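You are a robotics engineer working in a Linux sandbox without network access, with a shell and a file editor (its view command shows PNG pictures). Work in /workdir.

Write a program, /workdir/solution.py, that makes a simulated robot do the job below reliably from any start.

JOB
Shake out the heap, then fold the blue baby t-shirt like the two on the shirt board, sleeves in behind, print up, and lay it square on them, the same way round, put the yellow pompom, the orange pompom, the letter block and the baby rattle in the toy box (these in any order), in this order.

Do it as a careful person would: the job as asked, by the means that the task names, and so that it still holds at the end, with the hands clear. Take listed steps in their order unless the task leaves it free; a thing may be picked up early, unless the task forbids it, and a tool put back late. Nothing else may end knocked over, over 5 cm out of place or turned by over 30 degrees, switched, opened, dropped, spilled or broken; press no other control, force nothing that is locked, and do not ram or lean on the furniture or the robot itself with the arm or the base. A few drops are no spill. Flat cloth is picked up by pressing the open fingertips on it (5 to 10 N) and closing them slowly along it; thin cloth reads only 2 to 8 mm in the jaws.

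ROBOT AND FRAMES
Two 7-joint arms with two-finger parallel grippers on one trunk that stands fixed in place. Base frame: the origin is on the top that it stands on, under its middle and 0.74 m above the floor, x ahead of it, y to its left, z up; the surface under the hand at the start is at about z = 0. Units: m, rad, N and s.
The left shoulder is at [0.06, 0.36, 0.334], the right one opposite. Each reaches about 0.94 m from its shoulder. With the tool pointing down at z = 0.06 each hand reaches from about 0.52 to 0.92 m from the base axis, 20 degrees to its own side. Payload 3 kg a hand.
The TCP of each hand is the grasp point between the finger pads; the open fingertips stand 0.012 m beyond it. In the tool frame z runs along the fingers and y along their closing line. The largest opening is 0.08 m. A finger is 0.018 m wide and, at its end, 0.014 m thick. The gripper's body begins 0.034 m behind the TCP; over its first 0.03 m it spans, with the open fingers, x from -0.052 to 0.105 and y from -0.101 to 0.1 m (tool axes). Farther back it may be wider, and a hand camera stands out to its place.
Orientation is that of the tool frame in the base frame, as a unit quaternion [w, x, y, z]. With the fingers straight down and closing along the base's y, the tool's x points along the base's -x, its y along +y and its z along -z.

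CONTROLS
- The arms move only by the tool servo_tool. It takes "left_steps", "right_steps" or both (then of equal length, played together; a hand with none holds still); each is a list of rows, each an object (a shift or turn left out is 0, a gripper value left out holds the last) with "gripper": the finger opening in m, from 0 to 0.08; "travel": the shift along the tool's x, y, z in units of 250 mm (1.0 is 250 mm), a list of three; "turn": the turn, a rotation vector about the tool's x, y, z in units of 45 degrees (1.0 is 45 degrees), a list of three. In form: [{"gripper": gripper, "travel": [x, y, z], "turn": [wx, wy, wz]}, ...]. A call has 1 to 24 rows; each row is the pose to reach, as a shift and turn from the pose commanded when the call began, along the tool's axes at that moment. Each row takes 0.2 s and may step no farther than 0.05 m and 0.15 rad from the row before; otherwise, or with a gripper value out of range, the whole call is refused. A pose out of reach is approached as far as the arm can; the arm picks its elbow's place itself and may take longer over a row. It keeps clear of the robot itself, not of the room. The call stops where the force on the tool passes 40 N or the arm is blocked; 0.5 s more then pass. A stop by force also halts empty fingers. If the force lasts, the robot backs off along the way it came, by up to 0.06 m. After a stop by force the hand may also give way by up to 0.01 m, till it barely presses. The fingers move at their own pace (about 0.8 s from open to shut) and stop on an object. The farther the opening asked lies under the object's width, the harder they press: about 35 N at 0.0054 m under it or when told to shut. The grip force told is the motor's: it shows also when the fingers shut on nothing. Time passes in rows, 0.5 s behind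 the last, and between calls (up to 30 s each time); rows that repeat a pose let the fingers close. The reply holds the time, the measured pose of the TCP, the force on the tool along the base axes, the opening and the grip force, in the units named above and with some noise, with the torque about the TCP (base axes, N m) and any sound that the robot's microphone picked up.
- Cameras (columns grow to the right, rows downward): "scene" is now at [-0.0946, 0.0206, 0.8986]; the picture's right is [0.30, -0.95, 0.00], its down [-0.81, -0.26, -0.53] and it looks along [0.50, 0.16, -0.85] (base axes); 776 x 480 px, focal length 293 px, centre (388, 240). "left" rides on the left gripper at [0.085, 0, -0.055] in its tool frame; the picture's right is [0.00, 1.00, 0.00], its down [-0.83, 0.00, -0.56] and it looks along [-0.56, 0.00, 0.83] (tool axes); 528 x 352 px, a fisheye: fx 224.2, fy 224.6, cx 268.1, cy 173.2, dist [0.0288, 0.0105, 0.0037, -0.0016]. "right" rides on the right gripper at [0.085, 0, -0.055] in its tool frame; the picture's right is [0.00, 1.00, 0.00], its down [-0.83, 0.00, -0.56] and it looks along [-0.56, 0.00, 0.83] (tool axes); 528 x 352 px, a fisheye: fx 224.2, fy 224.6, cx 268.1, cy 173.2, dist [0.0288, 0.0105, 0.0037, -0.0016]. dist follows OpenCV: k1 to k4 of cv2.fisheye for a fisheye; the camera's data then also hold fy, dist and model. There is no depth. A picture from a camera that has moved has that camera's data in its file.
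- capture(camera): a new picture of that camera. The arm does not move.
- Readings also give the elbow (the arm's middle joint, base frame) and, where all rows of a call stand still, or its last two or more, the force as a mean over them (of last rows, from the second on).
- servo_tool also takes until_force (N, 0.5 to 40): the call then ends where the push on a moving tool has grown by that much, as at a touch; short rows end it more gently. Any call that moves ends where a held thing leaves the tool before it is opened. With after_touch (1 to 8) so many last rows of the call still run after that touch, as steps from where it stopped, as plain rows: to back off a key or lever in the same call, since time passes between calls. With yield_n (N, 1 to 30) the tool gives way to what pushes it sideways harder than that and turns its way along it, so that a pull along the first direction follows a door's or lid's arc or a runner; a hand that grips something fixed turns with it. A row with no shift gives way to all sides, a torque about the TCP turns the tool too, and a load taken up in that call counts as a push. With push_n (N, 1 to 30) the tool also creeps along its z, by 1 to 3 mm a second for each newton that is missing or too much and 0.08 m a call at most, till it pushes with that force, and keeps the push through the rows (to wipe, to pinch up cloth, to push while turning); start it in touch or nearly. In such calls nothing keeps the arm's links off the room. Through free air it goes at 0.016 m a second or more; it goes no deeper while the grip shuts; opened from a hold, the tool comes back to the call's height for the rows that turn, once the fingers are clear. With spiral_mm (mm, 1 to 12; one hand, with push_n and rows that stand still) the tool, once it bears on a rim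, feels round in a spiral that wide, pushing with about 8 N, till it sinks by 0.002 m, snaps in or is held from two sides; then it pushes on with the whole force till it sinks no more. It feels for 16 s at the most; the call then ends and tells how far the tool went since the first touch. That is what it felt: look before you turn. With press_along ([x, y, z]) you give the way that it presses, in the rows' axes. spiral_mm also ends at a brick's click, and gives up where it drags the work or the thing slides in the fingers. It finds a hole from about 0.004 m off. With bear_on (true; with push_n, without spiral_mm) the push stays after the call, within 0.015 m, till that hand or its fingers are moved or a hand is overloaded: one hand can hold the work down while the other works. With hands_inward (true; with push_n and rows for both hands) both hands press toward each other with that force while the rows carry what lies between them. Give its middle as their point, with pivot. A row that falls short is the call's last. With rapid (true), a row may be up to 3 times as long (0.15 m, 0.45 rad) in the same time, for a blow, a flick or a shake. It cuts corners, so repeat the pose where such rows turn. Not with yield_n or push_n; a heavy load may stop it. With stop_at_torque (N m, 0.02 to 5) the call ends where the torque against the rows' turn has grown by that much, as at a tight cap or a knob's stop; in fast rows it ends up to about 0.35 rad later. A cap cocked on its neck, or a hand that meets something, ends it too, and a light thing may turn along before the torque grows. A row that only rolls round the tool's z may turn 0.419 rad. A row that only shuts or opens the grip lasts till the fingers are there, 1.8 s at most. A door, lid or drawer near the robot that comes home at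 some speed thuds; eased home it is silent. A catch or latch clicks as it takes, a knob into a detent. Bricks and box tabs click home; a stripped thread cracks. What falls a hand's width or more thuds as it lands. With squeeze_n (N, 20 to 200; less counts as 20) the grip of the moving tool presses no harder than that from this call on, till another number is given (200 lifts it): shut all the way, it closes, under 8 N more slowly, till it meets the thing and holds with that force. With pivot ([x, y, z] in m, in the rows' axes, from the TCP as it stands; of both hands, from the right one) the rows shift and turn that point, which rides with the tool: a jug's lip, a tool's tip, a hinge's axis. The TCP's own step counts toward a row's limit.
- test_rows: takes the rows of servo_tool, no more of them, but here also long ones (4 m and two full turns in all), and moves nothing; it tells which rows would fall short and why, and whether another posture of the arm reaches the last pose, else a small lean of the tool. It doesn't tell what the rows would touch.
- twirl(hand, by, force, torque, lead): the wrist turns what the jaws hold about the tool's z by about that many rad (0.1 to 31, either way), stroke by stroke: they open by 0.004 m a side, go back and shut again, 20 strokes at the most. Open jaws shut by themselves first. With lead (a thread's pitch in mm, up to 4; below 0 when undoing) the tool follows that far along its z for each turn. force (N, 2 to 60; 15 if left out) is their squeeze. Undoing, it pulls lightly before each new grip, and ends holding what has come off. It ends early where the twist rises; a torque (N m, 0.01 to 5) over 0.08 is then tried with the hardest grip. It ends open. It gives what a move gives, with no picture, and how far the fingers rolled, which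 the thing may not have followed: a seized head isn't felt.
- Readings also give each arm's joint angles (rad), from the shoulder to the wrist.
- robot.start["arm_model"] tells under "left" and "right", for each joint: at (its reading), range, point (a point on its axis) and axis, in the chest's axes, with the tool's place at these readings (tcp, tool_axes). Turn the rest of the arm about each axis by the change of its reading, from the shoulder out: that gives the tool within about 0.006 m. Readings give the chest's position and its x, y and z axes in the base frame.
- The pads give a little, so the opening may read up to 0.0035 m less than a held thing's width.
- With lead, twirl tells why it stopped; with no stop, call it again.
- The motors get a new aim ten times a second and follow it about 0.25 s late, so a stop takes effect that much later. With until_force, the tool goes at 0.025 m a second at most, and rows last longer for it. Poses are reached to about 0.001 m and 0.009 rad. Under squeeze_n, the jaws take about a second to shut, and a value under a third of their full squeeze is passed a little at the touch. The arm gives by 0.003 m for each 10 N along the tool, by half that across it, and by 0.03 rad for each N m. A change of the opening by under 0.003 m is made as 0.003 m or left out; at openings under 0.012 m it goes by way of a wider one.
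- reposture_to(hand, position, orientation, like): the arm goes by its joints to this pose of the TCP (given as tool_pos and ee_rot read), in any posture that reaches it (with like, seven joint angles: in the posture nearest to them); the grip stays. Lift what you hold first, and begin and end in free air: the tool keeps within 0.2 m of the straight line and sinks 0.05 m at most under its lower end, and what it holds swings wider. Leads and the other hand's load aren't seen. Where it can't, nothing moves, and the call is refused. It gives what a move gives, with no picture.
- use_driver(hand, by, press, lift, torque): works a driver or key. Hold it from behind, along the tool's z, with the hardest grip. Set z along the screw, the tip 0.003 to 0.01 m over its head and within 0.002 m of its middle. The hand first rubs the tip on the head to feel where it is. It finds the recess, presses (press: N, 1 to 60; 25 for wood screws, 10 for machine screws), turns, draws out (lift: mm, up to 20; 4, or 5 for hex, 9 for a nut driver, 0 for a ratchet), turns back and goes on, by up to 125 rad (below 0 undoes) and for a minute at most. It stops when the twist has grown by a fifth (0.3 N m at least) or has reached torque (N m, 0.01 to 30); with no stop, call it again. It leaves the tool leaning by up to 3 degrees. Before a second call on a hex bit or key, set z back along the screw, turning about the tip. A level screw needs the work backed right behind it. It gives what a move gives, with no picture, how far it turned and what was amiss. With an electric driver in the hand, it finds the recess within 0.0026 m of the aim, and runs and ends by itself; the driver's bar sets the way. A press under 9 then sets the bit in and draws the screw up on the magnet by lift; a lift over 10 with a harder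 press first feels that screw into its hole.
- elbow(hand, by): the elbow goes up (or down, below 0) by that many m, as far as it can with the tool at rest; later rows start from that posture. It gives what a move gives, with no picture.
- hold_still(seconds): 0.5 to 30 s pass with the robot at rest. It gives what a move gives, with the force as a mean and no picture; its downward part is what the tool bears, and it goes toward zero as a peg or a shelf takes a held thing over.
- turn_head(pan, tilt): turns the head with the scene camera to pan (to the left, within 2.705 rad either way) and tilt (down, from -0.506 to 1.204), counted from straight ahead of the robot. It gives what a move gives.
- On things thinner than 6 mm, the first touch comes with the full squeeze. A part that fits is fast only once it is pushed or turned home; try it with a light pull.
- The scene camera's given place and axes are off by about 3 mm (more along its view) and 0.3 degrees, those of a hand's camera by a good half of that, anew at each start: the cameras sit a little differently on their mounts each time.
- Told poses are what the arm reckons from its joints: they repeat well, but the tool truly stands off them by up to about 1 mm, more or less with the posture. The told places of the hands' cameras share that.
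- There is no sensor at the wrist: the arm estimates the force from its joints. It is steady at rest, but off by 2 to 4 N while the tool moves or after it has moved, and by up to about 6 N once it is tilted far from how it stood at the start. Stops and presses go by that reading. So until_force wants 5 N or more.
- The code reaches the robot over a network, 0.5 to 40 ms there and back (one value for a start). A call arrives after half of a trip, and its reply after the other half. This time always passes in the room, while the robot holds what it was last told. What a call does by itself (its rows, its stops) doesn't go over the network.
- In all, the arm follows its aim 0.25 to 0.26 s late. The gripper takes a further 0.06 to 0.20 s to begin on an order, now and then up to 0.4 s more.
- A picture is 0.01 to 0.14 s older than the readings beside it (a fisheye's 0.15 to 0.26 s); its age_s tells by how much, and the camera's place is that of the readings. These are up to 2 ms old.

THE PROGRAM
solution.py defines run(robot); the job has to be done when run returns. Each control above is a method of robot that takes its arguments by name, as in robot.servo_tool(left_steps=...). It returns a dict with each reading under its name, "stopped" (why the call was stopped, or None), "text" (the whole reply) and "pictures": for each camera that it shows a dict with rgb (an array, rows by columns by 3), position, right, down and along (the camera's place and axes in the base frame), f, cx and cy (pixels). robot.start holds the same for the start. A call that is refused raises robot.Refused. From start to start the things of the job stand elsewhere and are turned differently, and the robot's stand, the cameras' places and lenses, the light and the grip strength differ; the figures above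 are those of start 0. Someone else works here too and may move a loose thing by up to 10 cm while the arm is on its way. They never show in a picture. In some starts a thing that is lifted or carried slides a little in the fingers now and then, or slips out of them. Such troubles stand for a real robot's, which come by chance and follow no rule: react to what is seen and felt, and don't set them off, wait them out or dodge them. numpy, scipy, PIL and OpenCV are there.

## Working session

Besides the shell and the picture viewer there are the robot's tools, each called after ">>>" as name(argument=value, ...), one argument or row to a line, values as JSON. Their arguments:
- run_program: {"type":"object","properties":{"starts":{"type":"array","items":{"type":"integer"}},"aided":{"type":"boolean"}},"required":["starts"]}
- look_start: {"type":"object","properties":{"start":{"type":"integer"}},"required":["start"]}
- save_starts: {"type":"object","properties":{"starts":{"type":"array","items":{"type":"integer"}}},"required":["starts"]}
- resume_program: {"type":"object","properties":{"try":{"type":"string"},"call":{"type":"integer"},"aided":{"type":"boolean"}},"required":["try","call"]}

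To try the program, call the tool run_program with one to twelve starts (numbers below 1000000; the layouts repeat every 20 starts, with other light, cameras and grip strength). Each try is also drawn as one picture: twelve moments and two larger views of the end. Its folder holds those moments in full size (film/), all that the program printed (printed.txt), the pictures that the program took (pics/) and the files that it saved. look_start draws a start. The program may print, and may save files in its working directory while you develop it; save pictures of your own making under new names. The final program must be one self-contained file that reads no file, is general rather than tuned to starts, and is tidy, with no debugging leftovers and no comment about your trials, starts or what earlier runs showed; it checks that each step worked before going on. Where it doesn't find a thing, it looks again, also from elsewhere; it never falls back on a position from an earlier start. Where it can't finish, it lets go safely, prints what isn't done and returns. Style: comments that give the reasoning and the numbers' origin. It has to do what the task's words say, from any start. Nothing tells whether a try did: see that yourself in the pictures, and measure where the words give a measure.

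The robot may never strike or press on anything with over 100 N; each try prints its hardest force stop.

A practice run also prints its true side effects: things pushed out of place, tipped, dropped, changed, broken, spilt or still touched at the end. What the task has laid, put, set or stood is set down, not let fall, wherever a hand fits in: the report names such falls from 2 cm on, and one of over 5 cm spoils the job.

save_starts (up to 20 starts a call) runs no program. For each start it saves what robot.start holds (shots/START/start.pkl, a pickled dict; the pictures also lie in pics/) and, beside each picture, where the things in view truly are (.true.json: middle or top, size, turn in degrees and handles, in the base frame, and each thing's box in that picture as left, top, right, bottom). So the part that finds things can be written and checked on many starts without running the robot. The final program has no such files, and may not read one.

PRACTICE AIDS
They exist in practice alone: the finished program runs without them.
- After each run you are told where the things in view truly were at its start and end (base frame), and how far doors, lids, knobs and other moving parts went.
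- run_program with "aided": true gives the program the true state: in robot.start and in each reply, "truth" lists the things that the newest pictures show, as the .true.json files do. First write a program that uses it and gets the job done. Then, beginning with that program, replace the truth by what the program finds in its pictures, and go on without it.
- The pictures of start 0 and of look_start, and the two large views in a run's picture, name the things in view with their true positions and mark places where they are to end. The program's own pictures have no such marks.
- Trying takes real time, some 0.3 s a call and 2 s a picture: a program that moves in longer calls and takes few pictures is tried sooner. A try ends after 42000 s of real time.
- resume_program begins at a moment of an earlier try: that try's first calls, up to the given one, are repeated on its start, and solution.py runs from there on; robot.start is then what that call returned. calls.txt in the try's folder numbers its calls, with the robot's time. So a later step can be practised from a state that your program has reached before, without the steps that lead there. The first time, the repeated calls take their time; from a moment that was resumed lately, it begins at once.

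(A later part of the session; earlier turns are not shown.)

```bash
cd /workdir; cat src/10_head.py src/20_vision.py src/30_things.py
```

```text
"""Shake out a baby t-shirt, fold it like those on the shirt board, lay it on them, and box the toys.

All seeing is done in top views: a picture is projected onto a level plane, things are cut out by
colour, and their known outlines are matched to the cut-outs. Lengths are in m, angles in rad.
"""
import contextlib
import functools
import itertools
import re

import cv2
import numpy as np
from scipy.spatial import cKDTree
from scipy.spatial.transform import Rotation

HANDS = ('left', 'right')
SHOULDER = {'left': np.array([0.06, 0.36]), 'right': np.array([0.06, -0.36])}


class Setback(Exception):
    """A step did not work; the caller looks again and tries anew."""


class GiveUp(Exception):
    """A part of the job cannot be done."""


def report(setback):
    print(f'Trying again: {setback}.')


# ---------------------------------------------------------------- plane geometry

def unit(angle):
    return np.stack([np.cos(angle), np.sin(angle)], -1)


def bearing(v):
    return float(np.arctan2(v[1], v[0]))


def wrap(angle, period=2 * np.pi):
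    return (angle + period / 2) % period - period / 2


def length(v):
    return np.linalg.norm(v, axis=-1)


def turned(points, angle):
    points = np.asarray(points, float)
    c, s = np.cos(angle), np.sin(angle)
    return np.stack([c * points[..., 0] - s * points[..., 1], s * points[..., 0] + c * points[..., 1]], -1)


def rectangle(along, across):
    return np.array([(-1, -1), (1, -1), (1, 1), (-1, 1)]) * (along / 2, across / 2)


def edge_points(polygon, step=0.005):
    """Evenly spaced points round a polygon, with their outward normals."""
    polygon = np.asarray(polygon, float)
    if cv2.contourArea(polygon.astype(np.float32), oriented=True) < 0:
        polygon = polygon[::-1]
    ring = np.vstack([polygon, polygon[:1]])
    run = np.r_[0, np.cumsum(length(np.diff(ring, axis=0)))]
    at = np.arange(0, run[-1], step)
    points = np.stack([np.interp(at, run, ring[:, k]) for k in (0, 1)], 1)
    way = np.roll(points, -2, 0) - np.roll(points, 2, 0)
    return points, turned(way, -np.pi / 2) / np.maximum(length(way), 1e-9)[:, None]


def beyond(polygon, points):
    """How far each point lies outside a polygon (below 0: inside)."""
    ring = np.asarray(polygon, np.float32)
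    return -np.array([cv2.pointPolygonTest(ring, (float(x), float(y)), True) for x, y in points])


class Place:
    """Where a flat thing lies: the origin of its own frame and the bearing of its first axis."""

    def __init__(self, at, heading):
        self.at, self.heading = np.array(at, float), float(heading)

    def world(self, own):
        return self.at + turned(own, self.heading)

    def own(self, world):
        return turned(np.asarray(world) - self.at, -self.heading)


# ---------------------------------------------------------------- top views

# The grid covers the desk in front of the robot; 2 mm is about what the cameras resolve there.
CELL, CORNER = 0.002, np.array([0.80, 0.50])
GRID = CORNER - CELL * np.stack(np.meshgrid(np.arange(370), np.arange(640), indexing='ij'), -1)


def project(picture, points):
    d = points - np.asarray(picture['position'])
    x, y, z = (d @ np.asarray(picture[axis]) for axis in ('right', 'down', 'along'))
    if picture.get('model') == 'fisheye':
        r = np.maximum(np.hypot(x, y), 1e-9)
        angle = np.arctan2(r, z)
        scale = angle * np.polyval([*picture['dist'][::-1], 1], angle ** 2) / r
    else:
        scale = 1 / np.maximum(z, 1e-6)
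    return picture['cx'] + picture['f'] * x * scale, picture['cy'] + picture.get('fy', picture['f']) * y * scale


def balanced(rgb):
    """The picture without its colour cast: desk, wall and robot, which fill most of it, are grey."""
    rgb = rgb.astype(np.float32)
    sample = rgb[::4, ::4].reshape(-1, 3)
    low, high = sample.min(1), sample.max(1)
    grey = sample[(low > 40) & (high < 250) & (low > 0.62 * high) & (sample[:, 2] < 1.25 * sample[:, 0])]
    return rgb / np.median(grey / grey.mean(1, keepdims=True), axis=0) if len(grey) > 200 else rgb


def square(cells):
    return np.ones((cells, cells), np.uint8)


class TopView:
    """Pictures projected onto the level plane at height z; each cell comes from the nearest camera."""

    def __init__(self, pictures, z):
        self.rgb = np.zeros((*GRID.shape[:2], 3), np.float32)
        nearest = np.full(GRID.shape[:2], np.inf)
        for picture in pictures:
            rows, columns = picture['rgb'].shape[:2]
            u, v = project(picture, np.dstack([GRID, np.full(GRID.shape[:2], z)]))
            seen = (u > 1) & (u < columns - 1) & (v > 1) & (v < rows - 1)
            if picture.get('model') == 'fisheye':
                # The hand's own fingers begin at 0.64 of the picture's height, the dark rim at 1.15 f.
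                seen &= (v < 0.62 * rows) & (np.hypot(u - picture['cx'], v - picture['cy']) < 1.1 * picture['f'])
            away = np.where(seen, length(GRID - np.asarray(picture['position'])[:2]), np.inf)
            rgb = cv2.remap(balanced(picture['rgb']), np.float32(u - 0.5), np.float32(v - 0.5), cv2.INTER_LINEAR)
            self.rgb[away < nearest] = rgb[away < nearest]
            nearest = np.minimum(nearest, away)
        self.seen, self.z, self.eye = np.isfinite(nearest), z, np.asarray(pictures[0]['position'])
        r, g, b = np.moveaxis(cv2.GaussianBlur(self.rgb, (0, 0), 0.8) + 4, -1, 0)
        # Colour ratios that do not change with brightness; all are 0 on grey.
        self.warm, self.red, self.yellow = (r - b) / (r + b), (r - g) / (r + g), (g - b) / (g + b)

    def sees(self, points):
        cells = np.clip(np.round((CORNER - points) / CELL).astype(int), 0, np.array(self.seen.shape) - 1)
        return cv2.erode(self.seen.astype(np.uint8), square(5))[cells[..., 0], cells[..., 1]] > 0

    def blobs(self, mask, gap=0.01, least=0.0002):
        """Filled patches of a mask, largest first; gaps are bridged, specks under `least` m2 dropped."""
        mask = cv2.morphologyEx((mask & self.seen).astype(np.uint8), cv2.MORPH_OPEN, square(3))
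        mask = cv2.morphologyEx(mask, cv2.MORPH_CLOSE, square(int(gap / CELL) | 1))
        rings, _ = cv2.findContours(mask, cv2.RETR_EXTERNAL, cv2.CHAIN_APPROX_NONE)
        rings = [ring for ring in rings if cv2.contourArea(ring) * CELL ** 2 > least]
        return [Blob(self, ring) for ring in sorted(rings, key=cv2.contourArea, reverse=True)]

    def shirt(self):
        # The blue cloth reads about -0.28 warm and -0.19 red; the limits lie half way to grey.
        blobs = self.blobs((self.warm < -0.15) & (self.red < -0.09), least=0.002)
        return blobs[0] if blobs else None

    def duck(self):
        """Cells in the colour of the shirts' print, which reads about 0.5 yellow and 0.07 red."""
        return self.seen & (self.yellow > 0.27) & (self.red < 0.13)

    def square_edges(self, at, inner, outer):
        """The bearing, within 45 degrees of x, of the edges of a square that show in a ring round a point."""
        along, across = np.gradient(cv2.GaussianBlur(self.rgb[..., 0], (0, 0), 0.6))
        slope = (along + 1j * across)[(length(GRID - at) > inner) & (length(GRID - at) < outer)]
        return float(np.angle(np.sum(slope ** 4 / (np.abs(slope) ** 2 + 1))) / 4)

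    def cardboard(self):
        """Cells in the colour of the box and the shirt board: about 0.27 warm and 0.11 red."""
        return (self.warm > 0.16) & (self.red > 0.05) & (self.yellow > 0.08) & (self.warm < 0.45)


class Blob:
    """A patch in a top view: its cells and the part of its rim that is a true edge, not the view's."""

    def __init__(self, view, ring):
        self.view, self.ring = view, ring
        self.mask = cv2.drawContours(np.zeros(GRID.shape[:2], np.uint8), [ring], -1, 1, -1) > 0
        self.points = GRID[self.mask]
        self.centre, self.area = self.points.mean(0), len(self.points) * CELL ** 2
        self.polygon = CORNER - CELL * ring[:, 0, ::-1]
        rim, normals = edge_points(self.polygon)
        row, column = np.round((CORNER - rim) / CELL).astype(int).T
        true_edge = cv2.erode(view.seen.astype(np.uint8), square(7), borderValue=0)[row, column] > 0
        self.whole = bool(true_edge.all())
        # The ring runs through the outermost cells' middles, half a cell inside the edge.
        self.rim, self.normals = (rim + normals * CELL / 2)[true_edge], normals[true_edge]

    def hull(self, *others):
        return Blob(self.view, cv2.convexHull(np.vstack([blob.ring for blob in (self, *others)])))

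    def cuboid(self, sides, bottom, top):
        """The place of the cuboid whose silhouette is most like this patch, and the mean miss of the rim."""
        eye, fits = self.view.eye, []
        spread = (eye[2] - self.view.z) / (eye[2] - np.array([bottom, top]))
        for heading in np.radians(np.arange(-90, 90, 2)):
            place = Place(self.centre, heading)
            for _ in range(2):
                corners = eye[:2] + (place.world(rectangle(*sides)) - eye[:2]) * spread[:, None, None]
                silhouette = cv2.convexHull(corners.reshape(-1, 2).astype(np.float32))[:, 0]
                moments = cv2.moments(silhouette)
                shift = self.centre - np.array([moments['m10'], moments['m01']]) / moments['m00']
                place.at += shift
            fits.append((np.abs(beyond(silhouette + shift, self.rim)).mean(), place))
        miss, place = min(fits, key=lambda fit: fit[0])
        return place, miss


class Outline:
    """The known outline of a flat thing, to be matched to a rim that may show only a part of it."""

    NEAR = 0.006    # a rim point this near counts as on the outline: two pixels of the scene camera

    def __init__(self, polygon, part=slice(None)):
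        self.polygon = np.asarray(polygon, float)
        self.points, self.normals = (values[part] for values in edge_points(polygon))
        self.tree = cKDTree(self.oriented(self.points, self.normals))

    @staticmethod
    def oriented(points, normals):
        """Points for a neighbour search in which an edge facing another way counts as farther."""
        return np.hstack([points, 0.008 * normals])

    def settle(self, place, blob, within=0.02):
        """Slide the outline from `place` onto the blob's rim, heeding ever nearer points only."""
        for reach in np.maximum(within * 0.75 ** np.arange(8), 0.007):
            rim = place.own(blob.rim)
            away, k = self.tree.query(self.oriented(rim, turned(blob.normals, -place.heading)))
            near = away < reach
            if near.sum() < 10:
                break
            rim, normal = rim[near], self.normals[k[near]]
            rates = np.column_stack([normal, rim[:, 0] * normal[:, 1] - rim[:, 1] * normal[:, 0]])
            misses = ((rim - self.points[k[near]]) * normal).sum(1)
            # The small damping holds still what a lone straight edge leaves free.
            step = np.linalg.solve(rates.T @ rates + np.diag([0.5, 0.5, 0.002]), rates.T @ misses)
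            place = Place(place.world(step[:2]), place.heading + step[2])
        return place

    def shown(self, place, blob):
        """For each point of the outline, whether the blob's rim runs there."""
        rim = cKDTree(self.oriented(place.own(blob.rim), turned(blob.normals, -place.heading)))
        return rim.query(self.oriented(self.points, self.normals))[0] < 1.3 * self.NEAR

    def score(self, place, blob):
        """Rim on the outline speaks for a place, rim well outside it against."""
        return self.shown(place, blob).sum() - 0.7 * (beyond(self.polygon, place.own(blob.rim)) > 2 * self.NEAR).sum()

    def find(self, blob):
        """Likely places, best first: rim points vote for the shifts that put a like-facing edge on them."""
        bin_size, peaks = 0.008, []
        for heading in np.radians(np.arange(0, 360, 4)):
            i, j = np.nonzero(blob.normals @ turned(self.normals, heading).T > 0.95)
            bins = np.round((blob.rim[i] - turned(self.points[j], heading) - blob.centre) / bin_size).astype(int) + 100
            votes = np.bincount(bins[:, 0] * 200 + bins[:, 1], minlength=40000).reshape(200, 200)
            votes = cv2.GaussianBlur(votes.astype(np.float32), (3, 3), 0.7)
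            best = np.array(np.unravel_index(votes.argmax(), votes.shape))
            peaks.append((votes.max(), Place(blob.centre + (best - 100) * bin_size, heading)))
        tops = [p for k, p in enumerate(peaks) if p[0] >= max(peaks[k - 1][0], peaks[(k + 1) % len(peaks)][0])]
        places = [self.settle(place, blob) for _, place in sorted(tops, key=lambda p: -p[0])[:10]]
        return sorted(places, key=lambda place: -self.score(place, blob))


# ---------------------------------------------------------------- the things on the desk

# The shirt board's first axis points to the collars.
BOARD_SIZE, BOARD_TOP = np.array([0.24, 0.21]), 0.006
BOARD = Outline(rectangle(*BOARD_SIZE))
PILE_SIZE, PILE_TOP = np.array([0.178, 0.163]), 0.046
BOX_SIZE, BOX_RIM, BOX_FLOOR = np.array([0.15, 0.18]), 0.056, 0.010
TOY_BOARD_TOP, TUB_RIM = 0.006, 0.07


def find_pile(pictures):
    """The place of the folded shirts, heading toward their collars, or None."""
    view, top = TopView(pictures, 0.005), TopView(pictures, PILE_TOP)
    # The grey shirts hardly differ from the desk, but they lie square and in the middle of their board.
    for duck in top.blobs(top.duck(), least=0.0008):
        # They may hide stretches of the board's margin, so all its pieces round the print are taken.
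        pieces = view.blobs(view.cardboard() & (length(GRID - duck.centre) < 0.21), least=0.0004)
        board = pieces[0].hull(*pieces) if pieces else None
        if board and 0.7 < board.area / BOARD_SIZE.prod() < 1.3:
            place = BOARD.find(board)[0]
            if BOARD.shown(place, board).mean() > 0.55 and length(duck.centre - place.at) < 0.07:
                # The print lies toward the fold, away from the collar.
                return Place(place.at, wrap(place.heading + np.pi * (place.own(duck.centre)[0] > 0)))
    return None


def find_box(pictures):
    """The place of the toy box, heading away from the robot across its long sides, or None."""
    view = TopView(pictures, BOX_RIM)
    for blob in view.blobs(view.cardboard(), gap=0.006, least=0.02):
        body = cv2.morphologyEx(blob.mask.astype(np.uint8), cv2.MORPH_OPEN, square(11)) > 0
        for box in view.blobs(body, least=0.02)[:1]:
            if box.whole and view.cardboard()[box.mask].mean() > 0.55:
                place, miss = box.hull().cuboid(BOX_SIZE, TOY_BOARD_TOP, BOX_RIM)
                if miss < 0.005:
                    return place
    return None


class Toy:
    """A kind of toy: the width that the jaws meet, half its height and its outline from above."""

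    def __init__(self, name, width, half_height, sides):
        self.name, self.width, self.half_height, self.sides = name, width, half_height, np.array(sides)


RATTLE = Toy('baby rattle', 0.013, 0.015, (0.094, 0.030))
BLOCK = Toy('letter block', 0.036, 0.018, (0.036, 0.036))
YELLOW = Toy('yellow pompom', 0.043, 0.022, (0.045, 0.045))
ORANGE = Toy('orange pompom', 0.043, 0.022, (0.045, 0.045))


def find_toys(pictures, box):
    """The places of the toys that show, on their board, near it or in the box."""
    view = TopView(pictures, 0.025)
    own = box.own(GRID)
    about = (np.abs(own - (-0.09, 0)) < (0.32, 0.24)).all(-1)
    found = {}
    pompom = (view.yellow > 0.35) & about
    for toy, mask in ((YELLOW, pompom & (view.red > 0.11) & (view.red < 0.25)), (ORANGE, pompom & (view.red >= 0.25))):
        for blob in view.blobs(mask, least=0.0007)[:1]:
            if blob.whole and blob.area < 0.003:
                found[toy] = Place(blob.centre, 0)
    ends = view.blobs((view.red > 0.24) & (view.yellow < 0.22) & about, gap=0.006, least=0.00025)[:2]
    if len(ends) == 2 and all(end.whole for end in ends) and 0.055 < length(ends[0].centre - ends[1].centre) < 0.09:
        found[RATTLE] = Place((ends[0].centre + ends[1].centre) / 2, bearing(ends[0].centre - ends[1].centre))
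    # The green letters and frames make the block yellower for its red than cardboard and the rattle's handle.
    wood = (view.yellow > 0.07) & (view.yellow < 0.33) & (view.warm > 0) & about
    for toy, place in found.items():
        wood &= (np.abs(place.own(GRID)) > toy.sides / 2 + 0.002).any(-1)
    lettered = cv2.morphologyEx((wood & (view.yellow - view.red > 0.085)).astype(np.uint8), cv2.MORPH_OPEN, square(2))
    for blob in view.blobs(wood & (cv2.dilate(lettered, square(3)) > 0), least=0.0009):
        if blob.whole and blob.area < 0.005:
            top = TOY_BOARD_TOP + 2 * BLOCK.half_height
            place, miss = blob.hull().cuboid(BLOCK.sides, TOY_BOARD_TOP, top)
            if miss < 0.005:
                # The frame on its top face tells the heading better than the silhouette does.
                found[BLOCK] = Place(place.at, TopView(pictures, top).square_edges(place.at, 0.012, 0.023))
                break
    return found


def find_tub_side(pictures, box):
    """The y of the right side of the sewing tub, which stands behind the box and is grey like the desk.

    Its rim shows as a thin bright line along x. If it doesn't, the side is put at the end of the search.
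    """
    view = TopView(pictures, TUB_RIM)
    rows, ys = np.abs(GRID[:, 0, 0] - box.at[0] - 0.19) < 0.04, GRID[0, :, 1]
    brightness = np.log(view.rgb[rows].mean((0, 2)) + 1)
    ridge = brightness - (np.roll(brightness, 3) + np.roll(brightness, -3)) / 2
    ridge[np.abs(ys - box.at[1] + 0.115) > 0.075] = 0
    return ys[ridge.argmax()] - 0.004 if ridge.max() > 0.03 else box.at[1] - 0.19
```

```bash
cd /workdir; cat src/40_rig.py src/50_desk.py
```

```text
# ---------------------------------------------------------------- moving

STRAIGHT_DOWN = np.diag([-1.0, 1.0, -1.0])
FINGERTIP = 0.012       # the fingertips stand this far beyond the TCP
WRIST = 0.22            # and the wrist this far behind it
WRIST_RANGE = 2.3       # the last joint turns 2.9 either way, but near its ends the elbow swings out


class Pose:
    """A hand pointing down: TCP, the bearing toward which its camera looks, and the lean of its top.

    The jaws close across that bearing. `grip` None keeps the opening.
    """

    def __init__(self, at, z, facing, grip=None, lean=(0, 0)):
        self.at, self.z, self.facing = np.array(at, float), float(z), float(facing)
        self.grip, self.lean = grip, np.array(lean, float)

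    def but(self, **changes):
        return Pose(**{**vars(self), **changes})

    def raised(self, z):
        """The pose backed off along the fingers to height z."""
        return self.but(at=self.at + self.lean * (z - self.z), z=z)

    def axes(self):
        tip = Rotation.from_rotvec([-self.lean[1], self.lean[0], 0]) * Rotation.from_rotvec([0, 0, self.facing])
        return tip.as_matrix() @ STRAIGHT_DOWN


# At rest the hands are out of the scene camera's view of the middle of the desk, with the elbows up.
PARKED = {'left': Pose((0.38, 0.36), 0.3, -0.8, 0.04), 'right': Pose((0.42, -0.52), 0.3, 0.4, 0.04)}
RESTING = {'left': [0, -0.7, 0, 2.8, 0, 1.0, -0.8], 'right': [-0.4, -0.45, 0, 2.6, 0, 1.0, -0.8]}
RESTING_ELBOW = {'left': np.array([-0.08, 0.36, 0.63]), 'right': np.array([0, -0.335, 0.655])}


def wrist_middle(hand, at):
    """The facing at which the last joint stands in the middle of its useful range."""
    return bearing(at - SHOULDER[hand]) + (-0.4 if hand == 'left' else 0.4)


def wrist_turn(hand, pose):
    return wrap(pose.facing - wrist_middle(hand, pose.at))


def facing_for(hand, at, closing, like=None):
    """Of the two facings that close the jaws along a bearing, the one nearer to `like` or to mid-range."""
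    middle = wrist_middle(hand, at)
    like = middle if like is None else like
    options = [f for f in (closing - np.pi / 2, closing + np.pi / 2) if abs(wrap(f - middle)) < WRIST_RANGE]
    return min(options, key=lambda f: abs(wrap(f - like)))


def lack(gap, wanted):
    """The cost of a gap that is too small; costs are squared lengths."""
    return np.maximum(wanted - gap, 0) ** 2


def strain(left, right, z):
    """The cost of having the wrists over these points and the TCPs at height z.

    Upper arm and forearm span 0.69, the wrist stands 0.1 beyond them, and at z = 0.127 it is level with
    the shoulder. The gaps that a wrist wants from both shoulders, the trunk, the other arm and the other
    wrist, and their weights, are fitted to test_rows: at a cost of 0.03 ** 2 half of all poses fail.
    """
    cost, farthest = 0.03 * lack(length(left - right), 0.22), 0.1 + np.sqrt(0.69 ** 2 - (z - 0.127) ** 2)
    for shoulder, wrist, other in ((SHOULDER['left'], left, right), (SHOULDER['right'], right, left)):
        arm, other = wrist - shoulder, other - shoulder
        reach = length(arm)
        nearest = arm * np.clip((arm * other).sum(-1) / reach ** 2, 0, 1)[..., None]
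        cost = (cost + 6 * lack(farthest, reach) + 0.17 * lack(reach, 0.31) + 0.17 * lack(length(other), 0.26)
                + 0.08 * lack(length(wrist), 0.23) + 0.03 * lack(length(other - nearest), 0.16))
    return cost


def between(hand, a, b, t):
    """A point on the way from a to b; it goes round the hand's shoulder instead of passing close to it."""
    a, b = a - SHOULDER[hand], b - SHOULDER[hand]
    point = a + t * (b - a)
    return SHOULDER[hand] + point * max(1, min(length(a), length(b), 0.36) / length(point))


def overhead(hand, at, z):
    """The pose in which a hand's camera looks nearly straight down on a point, from 0.08 over z."""
    out = unit(bearing(at - SHOULDER[hand]))
    return Pose(at + 0.05 * out, z, bearing(out), 0.04, 0.35 * out)


def each(poses, change):
    return {hand: change(pose) for hand, pose in poses.items()}


def thinned(poses, count):
    """At most so many of the poses, evenly picked and with the last one."""
    return [poses[round(k)] for k in np.linspace(len(poses) - 1, 0, min(count, len(poses)))[::-1]]


class Rig:
    """The robot, commanded by lists of poses for one hand or both."""

    def __init__(self, robot):
        self.robot, self.state = robot, robot.start

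    def call(self, tool, **arguments):
        try:
            reply = getattr(self.robot, tool)(**arguments)
        except self.robot.Refused as refusal:
            raise Setback(f'{tool} was refused: {refusal}') from refusal
        if 'left_tool_pos' in reply:
            self.state = reply
        return reply

    def picture(self, camera):
        return self.call('capture', camera=camera)['pictures'][camera]

    def opening(self, hand):
        return self.state[hand + '_gripper_width']

    def measured(self, hand):
        w, x, y, z = self.state[hand + '_ee_rot']
        return np.array(self.state[hand + '_tool_pos'], float), Rotation.from_quat([x, y, z, w]).as_matrix()

    def pose(self, hand):
        tcp, axes = self.measured(hand)
        top = -axes[:2, 2]
        lean = top * np.arcsin(min(length(top), 1)) / max(length(top), 1e-9)
        level = Rotation.from_rotvec([lean[1], -lean[0], 0]).as_matrix() @ axes
        return Pose(tcp[:2], tcp[2], bearing(-level[:2, 0]), lean=lean)

    def miss(self, hand, pose):
        """How far a hand is from a pose; a turn counts by how far it moves the ends of the gripper's body."""
        tcp, axes = self.measured(hand)
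        return max(length(tcp - np.r_[pose.at, pose.z]), 0.1 * Rotation.from_matrix(axes.T @ pose.axes()).magnitude())

    def paths(self, goals, step, turn):
        """Poses from where the hands are through their goals, in step with each other.

        A wrist turns through the middle of its range, never across the gap between its ends.
        """
        goals = {hand: [poses] if isinstance(poses, Pose) else poses for hand, poses in goals.items()}
        last, paths = {hand: self.pose(hand) for hand in goals}, {hand: [] for hand in goals}
        for stage in zip(*goals.values()):
            legs, count = [], 1
            for hand, b in zip(goals, stage):
                a = last[hand]
                swing = wrap(wrist_middle(hand, b.at) - wrist_middle(hand, a.at)) + wrist_turn(hand, b) - wrist_turn(hand, a)
                pace = 8 * length(np.diff([between(hand, a.at, b.at, t / 8) for t in range(9)], axis=0)).max()
                count = max(count, np.hypot(pace, b.z - a.z) / step,
                            np.hypot(swing, length(b.lean - a.lean)) / turn)
                legs.append((hand, a, b, swing))
                last[hand] = b
            for hand, a, b, swing in legs:
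                paths[hand] += [Pose(between(hand, a.at, b.at, t), a.z + t * (b.z - a.z), a.facing + t * swing, b.grip,
                                     a.lean + t * (b.lean - a.lean))
                                for t in np.linspace(0, 1, int(np.ceil(count)) + 1)[1:]]
        return paths

    def rows(self, hand, poses):
        """Poses as the servo's rows: along the tool's axes, in units of 0.25 m and 45 degrees."""
        tcp, axes = self.measured(hand)
        return [{'travel': (axes.T @ (np.r_[pose.at, pose.z] - tcp) / 0.25).tolist(),
                 'turn': (Rotation.from_matrix(axes.T @ pose.axes()).as_rotvec() / (np.pi / 4)).tolist(),
                 **({} if pose.grip is None else {'gripper': float(pose.grip)})} for pose in poses]

    def reaches(self, goals):
        """Whether the arms can come to rest in these poses, one after the other.

        Near each other they need more than one row to make way, so each pose is asked twice and the second
        answer counts. Four rows lead up to the first pose, so that the wrists turn the right way round.
        """
        lead, rows = self.paths(each(goals, lambda poses: poses[0]), step=0.05, turn=0.2), {}
        for hand, poses in goals.items():
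            poses = poses[:2] + thinned(poses[2:], 8)
            rows[hand + '_steps'] = self.rows(hand, thinned(lead[hand], 4) + [pose for pose in poses for _ in range(2)])
        last = len(rows[hand + '_steps'])
        short = ','.join(re.findall(r'fall short: row ([\d, ]+)', self.call('test_rows', **rows)['text']))
        return not set(map(int, re.findall(r'\d+', short))) & set(range(last, last - 2 * len(poses), -2))

    def play(self, paths, **options):
        """Send rows, 24 to a call; gives the reason if the robot stopped."""
        for first in range(0, len(next(iter(paths.values()))), 24):
            rows = {hand + '_steps': self.rows(hand, path[first:first + 24]) for hand, path in paths.items()}
            stopped = self.call('servo_tool', **rows, **options)['stopped']
            if stopped:
                return stopped
        return None

    def move(self, goals, step=0.04, rest=0):
        """Go through the goals. The steps stay a little under the servo's limits of 0.05 m and 0.15 rad.

        An arm that has to make way for the other falls behind and ends the call; the rest then goes slower.
        """
        paths, delays = self.paths(goals, step, 0.125), 0
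        while count := len(next(iter(paths.values()))):
            part = each(paths, lambda path: (path + path[-1:] * rest)[:24])
            stopped = self.play(part)
            misses = np.max([[self.miss(hand, pose) for pose in path] for hand, path in part.items()], 0)
            if not stopped and misses[-1] < (0.006 if delays < 2 else 0.02):
                paths = each(paths, lambda path: path[24:])
            elif delays == 4 or 'force' in (stopped or ''):
                raise Setback(f'the hands did not get where they were sent: {stopped}')
            else:
                delays += 1
                paths = self.paths(each(paths, lambda path: path[min(misses.argmin() + 1, count - 1):]), 0.018, 0.07)

    def aim_for(self, goals, **options):
        """Go as far toward the goals as the arms can, where it doesn't matter exactly how far that is."""
        with contextlib.suppress(Setback):
            self.move(goals, **options)

    def park(self, hands=HANDS):
        """Bring empty hands to their rest, by the joints where an arm has wound itself up."""
        goals = {hand: [self.pose(hand).raised(max(self.pose(hand).z, 0.12)), PARKED[hand]] for hand in hands}
        if self.reaches(goals):
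            self.play(self.paths(goals, 0.04, 0.14))
        for hand in [*hands, *hands]:
            rest = PARKED[hand]
            if length(self.pose(hand).at - rest.at) > 0.02 or length(self.state[hand + '_elbow'] - RESTING_ELBOW[hand]) > 0.13:
                x, y, z, w = Rotation.from_matrix(rest.axes()).as_quat()
                if self.pose(hand).z < 0.2:
                    self.aim_for({hand: self.pose(hand).raised(0.2).but(grip=rest.grip)})
                with contextlib.suppress(Setback):
                    self.call('reposture_to', hand=hand, position=[*rest.at, rest.z], orientation=[w, x, y, z], like=RESTING[hand])

    def feel_down(self, goals):
        """Lower the hands to their goals or to the first touch; 6 N is just over the reading's error."""
        return bool(self.play(self.paths(goals, 0.01, 0.1), until_force=6))

    def grip(self, openings, **options):
        self.call('servo_tool', **{hand + '_steps': [{'gripper': float(v)}] for hand, v in openings.items()}, **options)


# ---------------------------------------------------------------- the room to work in

# The outposts of a hand in tool axes: the underside of the gripper's body and of its camera, and the wrist.
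OUTPOSTS = np.array([(x, y, -0.034) for x in (-0.022, 0.022) for y in np.linspace(-0.1, 0.1, 7)]
                    + [(x, y, -0.040) for x in (0.07, 0.105) for y in (-0.03, 0.03)]
                    + [(*(0.07 * unit(k * np.pi / 3)), -0.28) for k in range(6)])


def gap_to(place, sides, points):
    """How far points lie outside a rectangle (below 0: inside)."""
    over = np.abs(place.own(points)) - np.asarray(sides) / 2
    return length(np.maximum(over, 0)) + np.minimum(over.max(-1), 0)


def room_among(blocks, points, z):
    """The gap from points at height z to the nearest block, given as place, sides and top.

    Heights are known better than places, so a gap over a block counts threefold.
    """
    return np.min([np.maximum(gap_to(place, sides, points), 3 * (z - top)) for place, sides, top in blocks], 0)


def hand_room(room, pose, shifts=np.zeros(2)):
    """The least gap round a hand, or one such gap for each of many shifts of its pose."""
    points = np.r_[pose.at, pose.z] + OUTPOSTS @ pose.axes().T
    return room(points[:, :2] + shifts[..., None, :], points[:, 2]).min(-1)


class Desk:
    """What stands round the free middle of the desk, as blocks with a height."""

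    def __init__(self, box, pile, tub_side):
        self.box = box
        # The box stands at the far end of the toy board, and the tub, 0.2 deep, between it and the wall.
        self.toy_board = Place(box.world((-0.09, 0)), box.heading)
        self.wall = box.at[0] + 0.305
        self.fixed = [(Place((self.wall - 0.105, tub_side + 0.135), 0), (0.21, 0.27), TUB_RIM),
                      (Place((self.wall + 0.5, 0), 0), (1, 3), 2),
                      (Place((0, 0), 0), (0.18, 0.2), 2)]
        feet = [(Place(foot, 0), (0.16, 0.18), 0.3) for foot in SHOULDER.values()]
        # The toys lie well inside their board's edge; only the soft pompoms stand higher than the block.
        self.blocks = [*self.fixed, *feet, (box, BOX_SIZE, BOX_RIM), (self.toy_board, (0.35, 0.2), TOY_BOARD_TOP),
                       (self.toy_board, (0.35, 0.18), TOY_BOARD_TOP + 2 * BLOCK.half_height)]
        self.place_pile(pile)
        # The lane is a strip along x for laying the bunched shirt, which is up to 0.3 wide.
        ys = np.arange(box.at[1], pile.at[1], -0.01)
        strips = np.stack(np.meshgrid(np.arange(0.25, 0.56, 0.03), ys), -1)
        self.lane = ys[np.minimum(self.room(strips, 0).min(1), 0.175).argmax()]

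    def place_pile(self, pile):
        # Planning asks for the room at millions of points, so it is kept in a table.
        self.pile, heights = pile, np.arange(0, 0.09, CELL)[:, None, None]
        self.table = room_among([*self.blocks, (pile, BOARD_SIZE, BOARD_TOP), (pile, PILE_SIZE, PILE_TOP)], GRID[::2, ::2], heights)

    def ground(self, point):
        """The height of what bears the shirt at a point."""
        return PILE_TOP if gap_to(self.pile, PILE_SIZE, point) < 0 else 0.0

    def room(self, points, z):
        cells = np.broadcast_arrays(np.divide(z, CELL), *np.moveaxis((CORNER - points) / (2 * CELL), -1, 0))
        return self.table[tuple(np.clip(np.round(c).astype(int), 0, n - 1) for c, n in zip(cells, self.table.shape))]


def survey(rig):
    """Park the arms and find the box and the pile, from the head first and then from the hands."""
    rig.call('turn_head', pan=-0.15, tilt=1.05)
    rig.park()
    scene = rig.picture('scene')
    box, pile = find_box([scene]), find_pile([scene])
    for x in (0.42, 0.34, 0.5):
        if box is None:
            rig.move({'left': Pose((x, 0.32), 0.38, -np.pi / 2)}, rest=1)
            box = find_box([rig.picture('left')])
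        if pile is None:
            rig.move({'right': overhead('right', np.array([x, -0.48]), 0.45)}, rest=1)
            pile = find_pile([rig.picture('right')])
    if box is None or pile is None:
        raise GiveUp('the toy box was not found' if box is None else 'the pile of folded shirts was not found')
    return Desk(box, pile, find_tub_side([scene], box))
```

```bash
cd /workdir; cat src/55_model.py src/65_stack.py
```

```text
# ---------------------------------------------------------------- the shirt's shape

# The shirt's own axes: the first runs from the hem to the collar, the second across. The outline
# was measured on the shirt lying flat: hem, side, armpit, sleeve, shoulder, neck.
HALF_SHIRT = np.array([(0, 0), (0, 0.128), (0.192, 0.130), (0.181, 0.180), (0.249, 0.215), (0.304, 0.117),
                       (0.341, 0.048), (0.331, 0.028), (0.328, 0)])
SHIRT = Outline(np.vstack([HALF_SHIRT, HALF_SHIRT[-2:0:-1] * (1, -1)]))
SHIRT_LENGTH, PRINT_AT = 0.341, np.array([0.22, 0])
# Folded, it has the fold at one end and the collar at the other.
BUNDLE = Outline([(-0.089, -0.078), (0.073, -0.085), (0.089, -0.048), (0.078, 0), (0.089, 0.048), (0.073, 0.085), (-0.089, 0.078)])

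BITE = 0.022            # a pinch takes in this much cloth from the edge

# The strip is about as wide as the pile; folds close up 0.006 inside these creases. It tapers a
# little, so that the lower half hides under the upper.
SIDE_CREASE = np.array([(0, 0.080), (0.32, 0.086)])
SIDE_GRIPS = np.array([(0.022, 0.128 - BITE), (0.232, 0.206 - BITE)])
# The cross fold leaves the upper half as long as the pile, after its bend has taken up some 0.01.
# Its grips lie far out on the shoulders, where they hold the folded-in sleeves too.
CROSS_CREASE = np.array([(0.156, 0), (0.156, 1)])
CROSS_GRIPS = np.array([(0.305, 0.066), (0.305, -0.066)])
FOLDS = [(SIDE_GRIPS, SIDE_CREASE), (SIDE_GRIPS * (1, -1), SIDE_CREASE * (1, -1)), (CROSS_GRIPS, CROSS_CREASE)]


class Hold:
    """Two points by which the shirt hangs open, because it lies to one side of their line."""

    def __init__(self, *grips):
        self.grips = np.array(grips)
        line = Place(self.grips.mean(0), bearing(self.grips[1] - self.grips[0]) + np.pi / 2)
        if line.own((SHIRT_LENGTH / 2, 0))[0] > 0:
            line.heading += np.pi
        ahead, aside = line.own(SHIRT.points).T
        self.out, self.drop = line.heading, -ahead.min()
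        near = (ahead > -0.06) & (np.abs(aside) < length(self.grips[1] - self.grips[0]) / 2 + 0.035)
        self.edge, self.half = Outline(SHIRT.polygon, near), aside[near] > 0

    def find(self, places, blob):
        """A place of the shirt at which its own edge shows round both points, or None."""
        # Pleats may have drawn this edge a few cm toward the rest of the shirt. With three quarters
        # of the shirt open, an edge that is off the outline is only wavy.
        for place in places + [self.edge.settle(place, blob, within=0.04) for place in places[:1]]:
            shown = self.edge.shown(place, blob)
            least = 0 if blob.area > 0.075 and place is places[0] else 0.5 if self is HEM else 0.4
            if (min(shown[self.half].mean(), shown[~self.half].mean()) >= least
                    and beyond(blob.polygon, place.world(self.grips)).max() < 0.012):
                return place
        return None


# Hung from the hem, the shirt lands smooth. The other holds serve to bring the hem free.
HEM, SHOULDERS = Hold((BITE, 0.112), (BITE, -0.112)), Hold((0.288, 0.105), (0.288, -0.105))
HOLDS = [HEM, SHOULDERS, Hold(*SIDE_GRIPS), Hold(*SIDE_GRIPS * (1, -1))]
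# The two corners that lie farthest apart; the half with the shoulders hangs lower.
DIAGONAL = Hold((0.02, -0.11), (0.235, 0.19))


def print_is_up(place, blob):
    # A flap may cover most of the duck; its head alone is some 80 cells.
    return (length(place.own(GRID[blob.view.duck() & blob.hull().mask]) - PRINT_AT) < 0.045).sum() > 25


def lies_flat(place, blob):
    """Nothing sticks out and the body lies open. The sleeves may be curled, since they go inside."""
    missing = beyond(blob.polygon, place.world(SHIRT.points))
    along, across = np.abs(SHIRT.points).T
    body, collar = (along < 0.16) | (across < 0.11), along > 0.31
    return (SHIRT.shown(place, blob)[body].mean() > 0.7 and beyond(SHIRT.polygon, place.own(blob.rim)).max() < 0.025
            and missing[body].max() < 0.024 and missing[collar].max() < 0.02)


def span(place, blob, first=-1.0, last=1.0):
    """The least and greatest own coordinates of a blob, within a stretch along its first axis."""
    own = place.own(blob.points)
    own = own[(own[:, 0] > first) & (own[:, 0] < last)]
    if not len(own):
        raise Setback('the shirt is not where it was left')
    return np.percentile(own, [0.3, 99.7], axis=0)


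def mirrored(points, crease):
    line = Place(crease[0], bearing(crease[1] - crease[0]))
    return line.world(line.own(points) * (1, -1))


# ---------------------------------------------------------------- planning for two hands

PINCH_OPENING = 0.04    # so the outer finger lands beside the cloth and sweeps the edge up
PINCH_HEIGHT = FINGERTIP + 0.003
LAY_HEIGHT = FINGERTIP + 0.008      # laid cloth is let go just over its two layers
DRAG = 0.025            # laid cloth is drawn on by this much, which pulls it straight
WIPE = 0.03             # the opened jaws go on by this much, which lays the held edge down
# Leaning the hands makes room between the arms. In a pinch both fingertips have to stay level.
PINCH_LEANS = np.array([0, 0.12, -0.12, 0.24, -0.24, 0.34, -0.34])
FREE_LEANS = np.vstack([(0, 0), *(lean * unit(np.arange(8) * np.pi / 4) for lean in (0.2, 0.4))])
MOST_CROSSING = 1.8
LANDING_SCATTER = 0.012 * unit(np.arange(3) * 2 * np.pi / 3)    # a laid shirt ends about this far off its aim


def crossing(points):
    """How far the line from the right hand to the left is turned from that of the shoulders."""
    return wrap(bearing(points[0] - points[1]) - np.pi / 2)


def left_first(points):
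    return points if points[0, 1] > points[1, 1] else points[::-1]


def points_of(poses):
    return np.array([poses[hand].at for hand in HANDS])


def astride(pose, out, opening=PINCH_OPENING):
    """The open hand's pose for a pinch: its inner finger stands where the shut jaws will."""
    return pose.but(at=pose.at + unit(out) * opening / 2, grip=opening)


class Planner:
    """Chooses poses and places by their cost: 0 with room to spare, else the squares of the lacking gaps.

    Pairs of points list the left hand's first. With `shifts`, a cost is given for each shift of the whole.
    """

    def __init__(self, desk):
        self.desk = desk

    def crowding(self, hand, pose, shifts):
        """The cost of one pose. The limits of the arms are set on the safe side, those of the room are not."""
        gap = np.minimum(hand_room(self.desk.room, pose, shifts), self.desk.room(pose.at + shifts, pose.z - FINGERTIP) - 0.01)
        return 9 * lack(gap, 0.01) + 0.001 * pose.lean @ pose.lean + 0.01 * lack(-abs(wrist_turn(hand, pose)), 0.1 - WRIST_RANGE)

    def leaning(self, stages, leans, shifts):
        """The cost of both hands' poses in some stages, at their best leans, and the best few pairs of leans."""
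        cost = 0
        for poses in stages:
            own = [np.stack([self.crowding(hand, poses[hand].but(lean=lean), shifts) for lean in leans], -1) for hand in HANDS]
            left, right = (poses[hand].at + shifts[..., None, :] + WRIST * leans for hand in HANDS)
            cost = (cost + own[0][..., :, None] + own[1][..., None, :]
                    + strain(left[..., :, None, :], right[..., None, :, :], poses['left'].z))
        ranks = cost.reshape(-1, len(leans) ** 2).min(0).argsort()[:8]
        return cost.min((-1, -2)), [dict(zip(HANDS, leans[list(divmod(rank, len(leans)))])) for rank in ranks]

    def pinch(self, points, out, shifts=np.zeros(2), then=None):
        """The cost of a pinch at an edge that faces `out`, and its best few pairs of poses.

        The cameras are turned outward. `then` are points to which the hands go on.
        """
        facing = out + np.pi / 2 * np.sign(wrap(bearing(points[0] - points[1]) - out))
        poses = {'left': Pose(points[0], PINCH_HEIGHT, facing + np.pi), 'right': Pose(points[1], PINCH_HEIGHT, facing)}
        stages = [each(poses, lambda pose: astride(pose, out))]
        if then is not None:
            stages.append({hand: poses[hand].but(at=at, z=2 * PINCH_HEIGHT) for hand, at in zip(HANDS, then)})
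        cost, ranks = self.leaning(stages, np.outer(PINCH_LEANS, unit(facing)), shifts)
        return cost, [{hand: poses[hand].but(lean=leans[hand]) for hand in HANDS} for leans in ranks]

    def carried(self, poses, points, z, shifts=np.zeros(2)):
        """The cost and the poses of two hands that have gone to other points, turning with their line."""
        turn = crossing(points) - crossing(points_of(poses))
        poses = {hand: Pose(at, z, poses[hand].facing + turn) for hand, at in zip(HANDS, points)}
        cost, ranks = self.leaning([poses], FREE_LEANS, shifts)
        return cost, {hand: poses[hand].but(lean=ranks[0][hand]) for hand in HANDS}

    def takings(self, place, hold, shifts=np.zeros(2)):
        """The ways to take a hold, as cost, pairs of poses and which hand has which point of the shirt."""
        return [(*self.pinch(place.world(grips), place.heading + hold.out, shifts), grips)
                for grips in (hold.grips, hold.grips[::-1]) if abs(crossing(place.world(grips))) < MOST_CROSSING]

    def taking(self, place, hold, shifts):
        return np.min([taking[0] for taking in self.takings(place, hold, shifts)], 0)

    def fold(self, grips, crease, shifts=np.zeros(2)):
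        """The cost, pairs of poses and the outward bearing for carrying two points over a crease."""
        out = bearing(grips[0] - mirrored(grips[0], crease))
        ways = [self.pinch(points, out, shifts, then=mirrored(points, crease))
                for points in (grips, grips[::-1]) if abs(crossing(points)) < MOST_CROSSING]
        return np.min([way[0] for way in ways], 0), min(ways, key=lambda way: way[0].min())[1], out

    def overlap(self, points, shifts, wanted):
        return lack(self.desk.room(points + shifts[..., None, :], 0.002).min(-1), wanted)

    def folding(self, place, shifts=np.zeros(2)):
        """The cost of folding the shirt where it lies, and of turning the right wrist to tow it off."""
        towing = Pose(place.world(CROSS_CREASE[0]) + shifts.reshape(-1, 2).mean(0), 0, place.heading + np.pi / 2)
        return (sum(self.fold(place.world(grips), place.world(crease), shifts)[0] for grips, crease in FOLDS)
                + 0.03 * lack(-abs(wrist_turn('right', towing)), 0.2 - WRIST_RANGE))

    def landings(self, hold, grips, poses, flips):
        """Where to lay a held shirt, best first, as cost, place, the hands' last points and their way.

        The next hold has to be easy to take there; after a hold by the hem, the folding counts most.
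        """
        xs, ys = np.arange(0.3, 0.56, 0.02), self.desk.lane + np.arange(-0.14, 0.11, 0.01)
        middles, found = np.stack(np.meshgrid(xs, ys), -1).reshape(-1, 2), []
        for flip, heading in itertools.product(flips, np.radians(np.arange(0, 360, 10))):
            place, face = Place(-SHIRT_LENGTH / 2 * unit(heading), heading), -1 if flip else 1
            ends, way = place.world(grips * (1, face)), unit(heading + face * hold.out)
            if abs(crossing(ends)) > MOST_CROSSING:
                continue
            lies = [place]
            if hold is DIAGONAL:
                # It isn't known which hand has the sleeve, so the mirror image is as likely.
                lies.append(Place(mirrored(place.at, ends.mean(0) + np.outer((0, 1), way)), 2 * bearing(way) - heading))
            cost = 0
            for lie in lies:
                cloth = lie.world(SHIRT.points[::3])
                cloth = cloth[(cloth - ends[0]) @ way < 0.03]
                cost += (self.overlap(cloth, middles, 0.012) + self.overlap(cloth, middles - DRAG * way, 0.005)
                         + 0.001 * self.overlap(cloth, middles, 0.1)) / len(lies)
                if hold is HEM:
                    cost += self.folding(lie, middles) + 0.2 * self.taking(lie, HEM, middles)
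                else:
                    cost += self.taking(lie, SHOULDERS if hold is DIAGONAL else HEM, middles) / len(lies)
            cost += self.carried(poses, ends - (hold.drop + 2 * DRAG) * way, hold.drop + 0.1, middles)[0]
            cost += self.carried(poses, ends, LAY_HEIGHT, middles)[0]
            best = middles[cost.argmin()]
            found.append((cost.min(), Place(place.at + best, heading), ends + best, way))
        return sorted(found, key=lambda landing: landing[0])

    def spread(self, poses, middle, line, apart, z):
        return self.carried(poses, middle + np.outer((0.5, -0.5), apart * unit(line + np.pi / 2)), z)[1]

    def laying(self, poses, ends, way, drop):
        """The hands' paths from a hold to hanging behind the landing, and from there down onto it."""
        start, height = points_of(poses), drop + 0.11
        first, last, apart = crossing(start), crossing(ends), length(start[0] - start[1])
        # The edge that stands in the jaws comes to lie 0.012 farther on than they are.
        here, there = start.mean(0), ends.mean(0) - 0.012 * way
        behind = there - (drop + 2 * DRAG) * way
        # The hands keep their distance while their line turns, so the cloth stays spread.
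        lifting = [(here + t * (behind - here), first + t * (last - first), height)
                   for t in np.linspace(0, 1, 2 + int(abs(last - first) / 0.4))]
        # Going down as fast as ahead lays the cloth without drawing it; the last stretch draws it straight.
        laying = [(behind, last, drop + 0.035), (there - DRAG * way, last, LAY_HEIGHT + 0.02), (there, last, LAY_HEIGHT)]
        stages = [each(poses, lambda pose: pose.but(z=max(pose.z, 0.08)))]
        stages += [self.spread(poses, middle, line, apart, z) for middle, line, z in lifting + laying]
        return [{hand: [stage[hand] for stage in part] for hand in HANDS} for part in (stages[:-3], stages[-3:])]


# ---------------------------------------------------------------- onto the pile

# Hung from one hand the folded shirt falls open, and the left hand doesn't reach the pile. So the right
# hand tows it there by the middle of its fold, and it follows like a trailer with its axle this far behind.
AXLE = 0.11
TOWED = np.array([(x, y) for x in (BITE, BITE - PILE_SIZE[0] / 2, BITE - PILE_SIZE[0]) for y in (-0.082, 0, 0.082)])


def curves(start, goal, radius):
    """The ways from one place to another by an arc, a straight and an arc, as points and headings."""
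    def arc(centre, first, last, side):
        turn = side * (side * (last - first) % (2 * np.pi))
        headings = first + np.linspace(0, turn, 2 + int(abs(turn) / 0.2))
        return centre - side * radius * unit(headings + np.pi / 2), headings

    for first, last in itertools.product((1, -1), repeat=2):
        a, b = start.world((0, first * radius)), goal.world((0, last * radius))
        if length(b - a) > abs(first - last) * radius:
            line = bearing(b - a) + np.arcsin((first - last) * radius / length(b - a))
            leaving = arc(a, start.heading, line, first)
            arriving = arc(b, leaving[1][-1], goal.heading, last)
            straight = np.linspace(leaving[0][-1], arriving[0][0], 2 + int(length(b - a) / 0.03))[1:-1]
            yield (np.vstack([leaving[0], straight, arriving[0]]),
                   np.r_[leaving[1], np.full(len(straight), leaving[1][-1]), arriving[1]])


class Bundle:
    """The folded shirt as a hand's camera sees it from above: place, sides and whether it is neat."""

    def __init__(self, blob):
        self.blob, duck = blob, GRID[blob.view.duck() & blob.mask]
        if len(duck) < 100:
            raise Setback('the print of the folded shirt does not show')
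        # The print lies toward the fold, away from the collar.
        sides = np.radians(cv2.minAreaRect(blob.polygon.astype(np.float32))[2]) + np.arange(4) * np.pi / 2
        place = BUNDLE.settle(Place(blob.centre, sides[(unit(sides) @ (blob.centre - duck.mean(0))).argmax()]), blob)
        low, high = span(place, blob)
        self.place, self.sides = Place(place.world((low + high) / 2), place.heading), high - low
        self.fill, self.duck = blob.area / self.sides.prod(), self.place.own(duck.mean(0))
        note('bundle', self.place.at, np.degrees(self.place.heading).round(1), 'sides', self.sides, 'fill', round(self.fill, 2), 'duck', self.duck, len(duck))

    def neat(self):
        return np.abs(self.sides - PILE_SIZE).max() < 0.021 and self.fill > 0.85 and abs(self.duck[1]) < 0.02

    def miss(self, pile):
        """How far the farthest corner lies from where it would if the bundle lay square on the pile."""
        return length(self.place.world(rectangle(*PILE_SIZE)) - pile.world(rectangle(*PILE_SIZE))).max()


class Stacker:
    """Brings the folded shirt onto the pile with the right hand."""

    def __init__(self, shirt):
        self.shirt, self.rig, self.desk = shirt, shirt.rig, shirt.desk

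    def find_pile_again(self):
        for shift in (0, 0.08, -0.06):
            self.rig.aim_for({'right': overhead('right', self.desk.pile.at + (shift, 0), 0.33 + abs(shift))}, rest=1)
            pile = find_pile([self.rig.picture('right')])
            if pile:
                return self.desk.place_pile(pile)
        raise Setback('the pile of folded shirts was not found')

    def look_at(self, middle):
        for _ in range(2):
            self.rig.aim_for({'right': overhead('right', middle, self.desk.ground(middle) + 0.27)}, rest=1)
            blob = self.shirt.seen_by(['right'], self.desk.ground(middle) + 0.012)
            if blob.whole and length(blob.centre - middle) < 0.06:
                return Bundle(blob)
            middle = blob.centre
        raise Setback('the folded shirt is not where it was left')

    def routes(self, bundle, aim):
        """Paths of the hand that tow the bundle to a place, as cost and poses, best first."""
        behind = (BITE - bundle.sides[0] / 2 + AXLE, 0)
        start, found = Place(bundle.place.world(behind), bundle.place.heading + np.pi), []
        ground, goal = self.desk.ground(bundle.place.at), aim.world(behind)
        for radius, run, side in itertools.product((0.12, 0.09, 0.06, 0.04), (0.12, 0.09, 0.06, 0.03), (1, -1)):
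            for axles, headings in curves(start, Place(goal + run * unit(aim.heading), aim.heading + np.pi), radius):
                axles = np.vstack([axles, np.linspace(axles[-1], goal, 5)[1:]])
                headings = np.r_[headings, [headings[-1]] * 4]
                grips = axles + AXLE * unit(headings)
                turns = headings + side * np.pi / 2 - np.unwrap([wrist_middle('right', at) for at in grips])
                if np.abs(turns - turns[0] + wrap(turns[0])).max() > WRIST_RANGE:
                    continue
                cloth = grips[:, None] + turned(TOWED, headings[:, None])
                # The fold is carried just off the desk, and over the pile so high that its corners clear that.
                near = np.minimum.accumulate(gap_to(self.desk.pile, PILE_SIZE, cloth[:, :3]).min(1))
                heights = np.interp(near, (0.015, 0.06), (TOW_HIGH, TOW_LOW))
                # Close to its own foot the arm gets down only with the tool's top leaning outward.
                arms = grips - SHOULDER['right']
                leans = np.clip((0.33 - length(arms)) / WRIST, 0, 0.5)
                lowest = self.desk.ground(aim.at) + FINGERTIP + 0.015 + 0.04 * leans[-1]
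                to_go = np.r_[np.cumsum(length(np.diff(grips[::-1], axis=0)))[::-1], 0]
                heights = np.minimum(heights, lowest + 0.6 * to_go)
                poses = [Pose(at, z, heading + side * np.pi / 2, 0, lean * unit(bearing(arm)))
                         for at, z, heading, lean, arm in zip(grips, heights, headings, leans, arms)]
                poses[0].z = ground + PINCH_HEIGHT
                # Cloth may brush the wall but no loose thing. Wide bends and a long last run keep it in shape.
                cost = (9 * lack(min(hand_room(self.desk.room, pose) for pose in poses), 0.012)
                        + lack(room_among(self.desk.blocks, cloth, 0.008).min(), 0.01)
                        + 1e-6 * np.abs(np.diff(headings)).sum() / radius + 0.004 * lack(run, 0.12) + 1e-4 * to_go[0])
                found.append((cost, poses, radius, run))
        return sorted(found, key=lambda route: route[0])

    def tow(self, bundle, aim):
        out = bundle.place.heading + np.pi
        for cost, poses, radius, run in self.routes(bundle, aim)[:20]:
            if self.shirt.can({'right': descent(poses[0], out) + poses}):
                break
        else:
            raise Setback('there is no way to tow the folded shirt')
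        note('tow cost', np.sqrt(cost).round(3), 'radius', radius, 'run', run, 'facings', np.degrees([p.facing for p in poses[::4]]).round())
        held = self.shirt.pinch(bundle.blob, {'right': poses[0]}, out, self.desk.ground(bundle.place.at), slide=0)[0]['right']
        poses = [held.but(z=poses[1].z), *poses[1:]]
        for k in range(0, len(poses), 7):  # dev
            self.shirt.carry({'right': poses[k:k + 7]}, step=0.025)
            self.rig.picture('right'); self.rig.picture('left')  # dev
        self.shirt.release(['right'], -unit(aim.heading), lambda points, z: np.ones(points.shape[:-1]))

    def slide(self, bundle, aim, force=5):
        """Press on the middle of the bundle with the open fingertips and slide it."""
        top = self.desk.ground(bundle.place.at) + FINGERTIP
        pose = Pose(bundle.place.at, top, facing_for('right', bundle.place.at, bundle.place.heading), 0.08)
        self.rig.move({'right': [pose.raised(top + 0.1), pose.raised(top + 0.04)]})
        self.rig.feel_down({'right': pose})
        start = self.rig.pose('right')
        start = start.but(z=start.z + EASE)
        end = start.but(at=aim.at, facing=start.facing + wrap(aim.heading - bundle.place.heading))
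        self.rig.move({'right': [start, end]}, step=0.01)
        self.rig.move({'right': end.raised(top + 0.1)})


ROUNDS, HIGH_RISE, TOW_LOW, TOW_HIGH, EASE = 7, 0.06, 0.04, 0.095, 0.002
```

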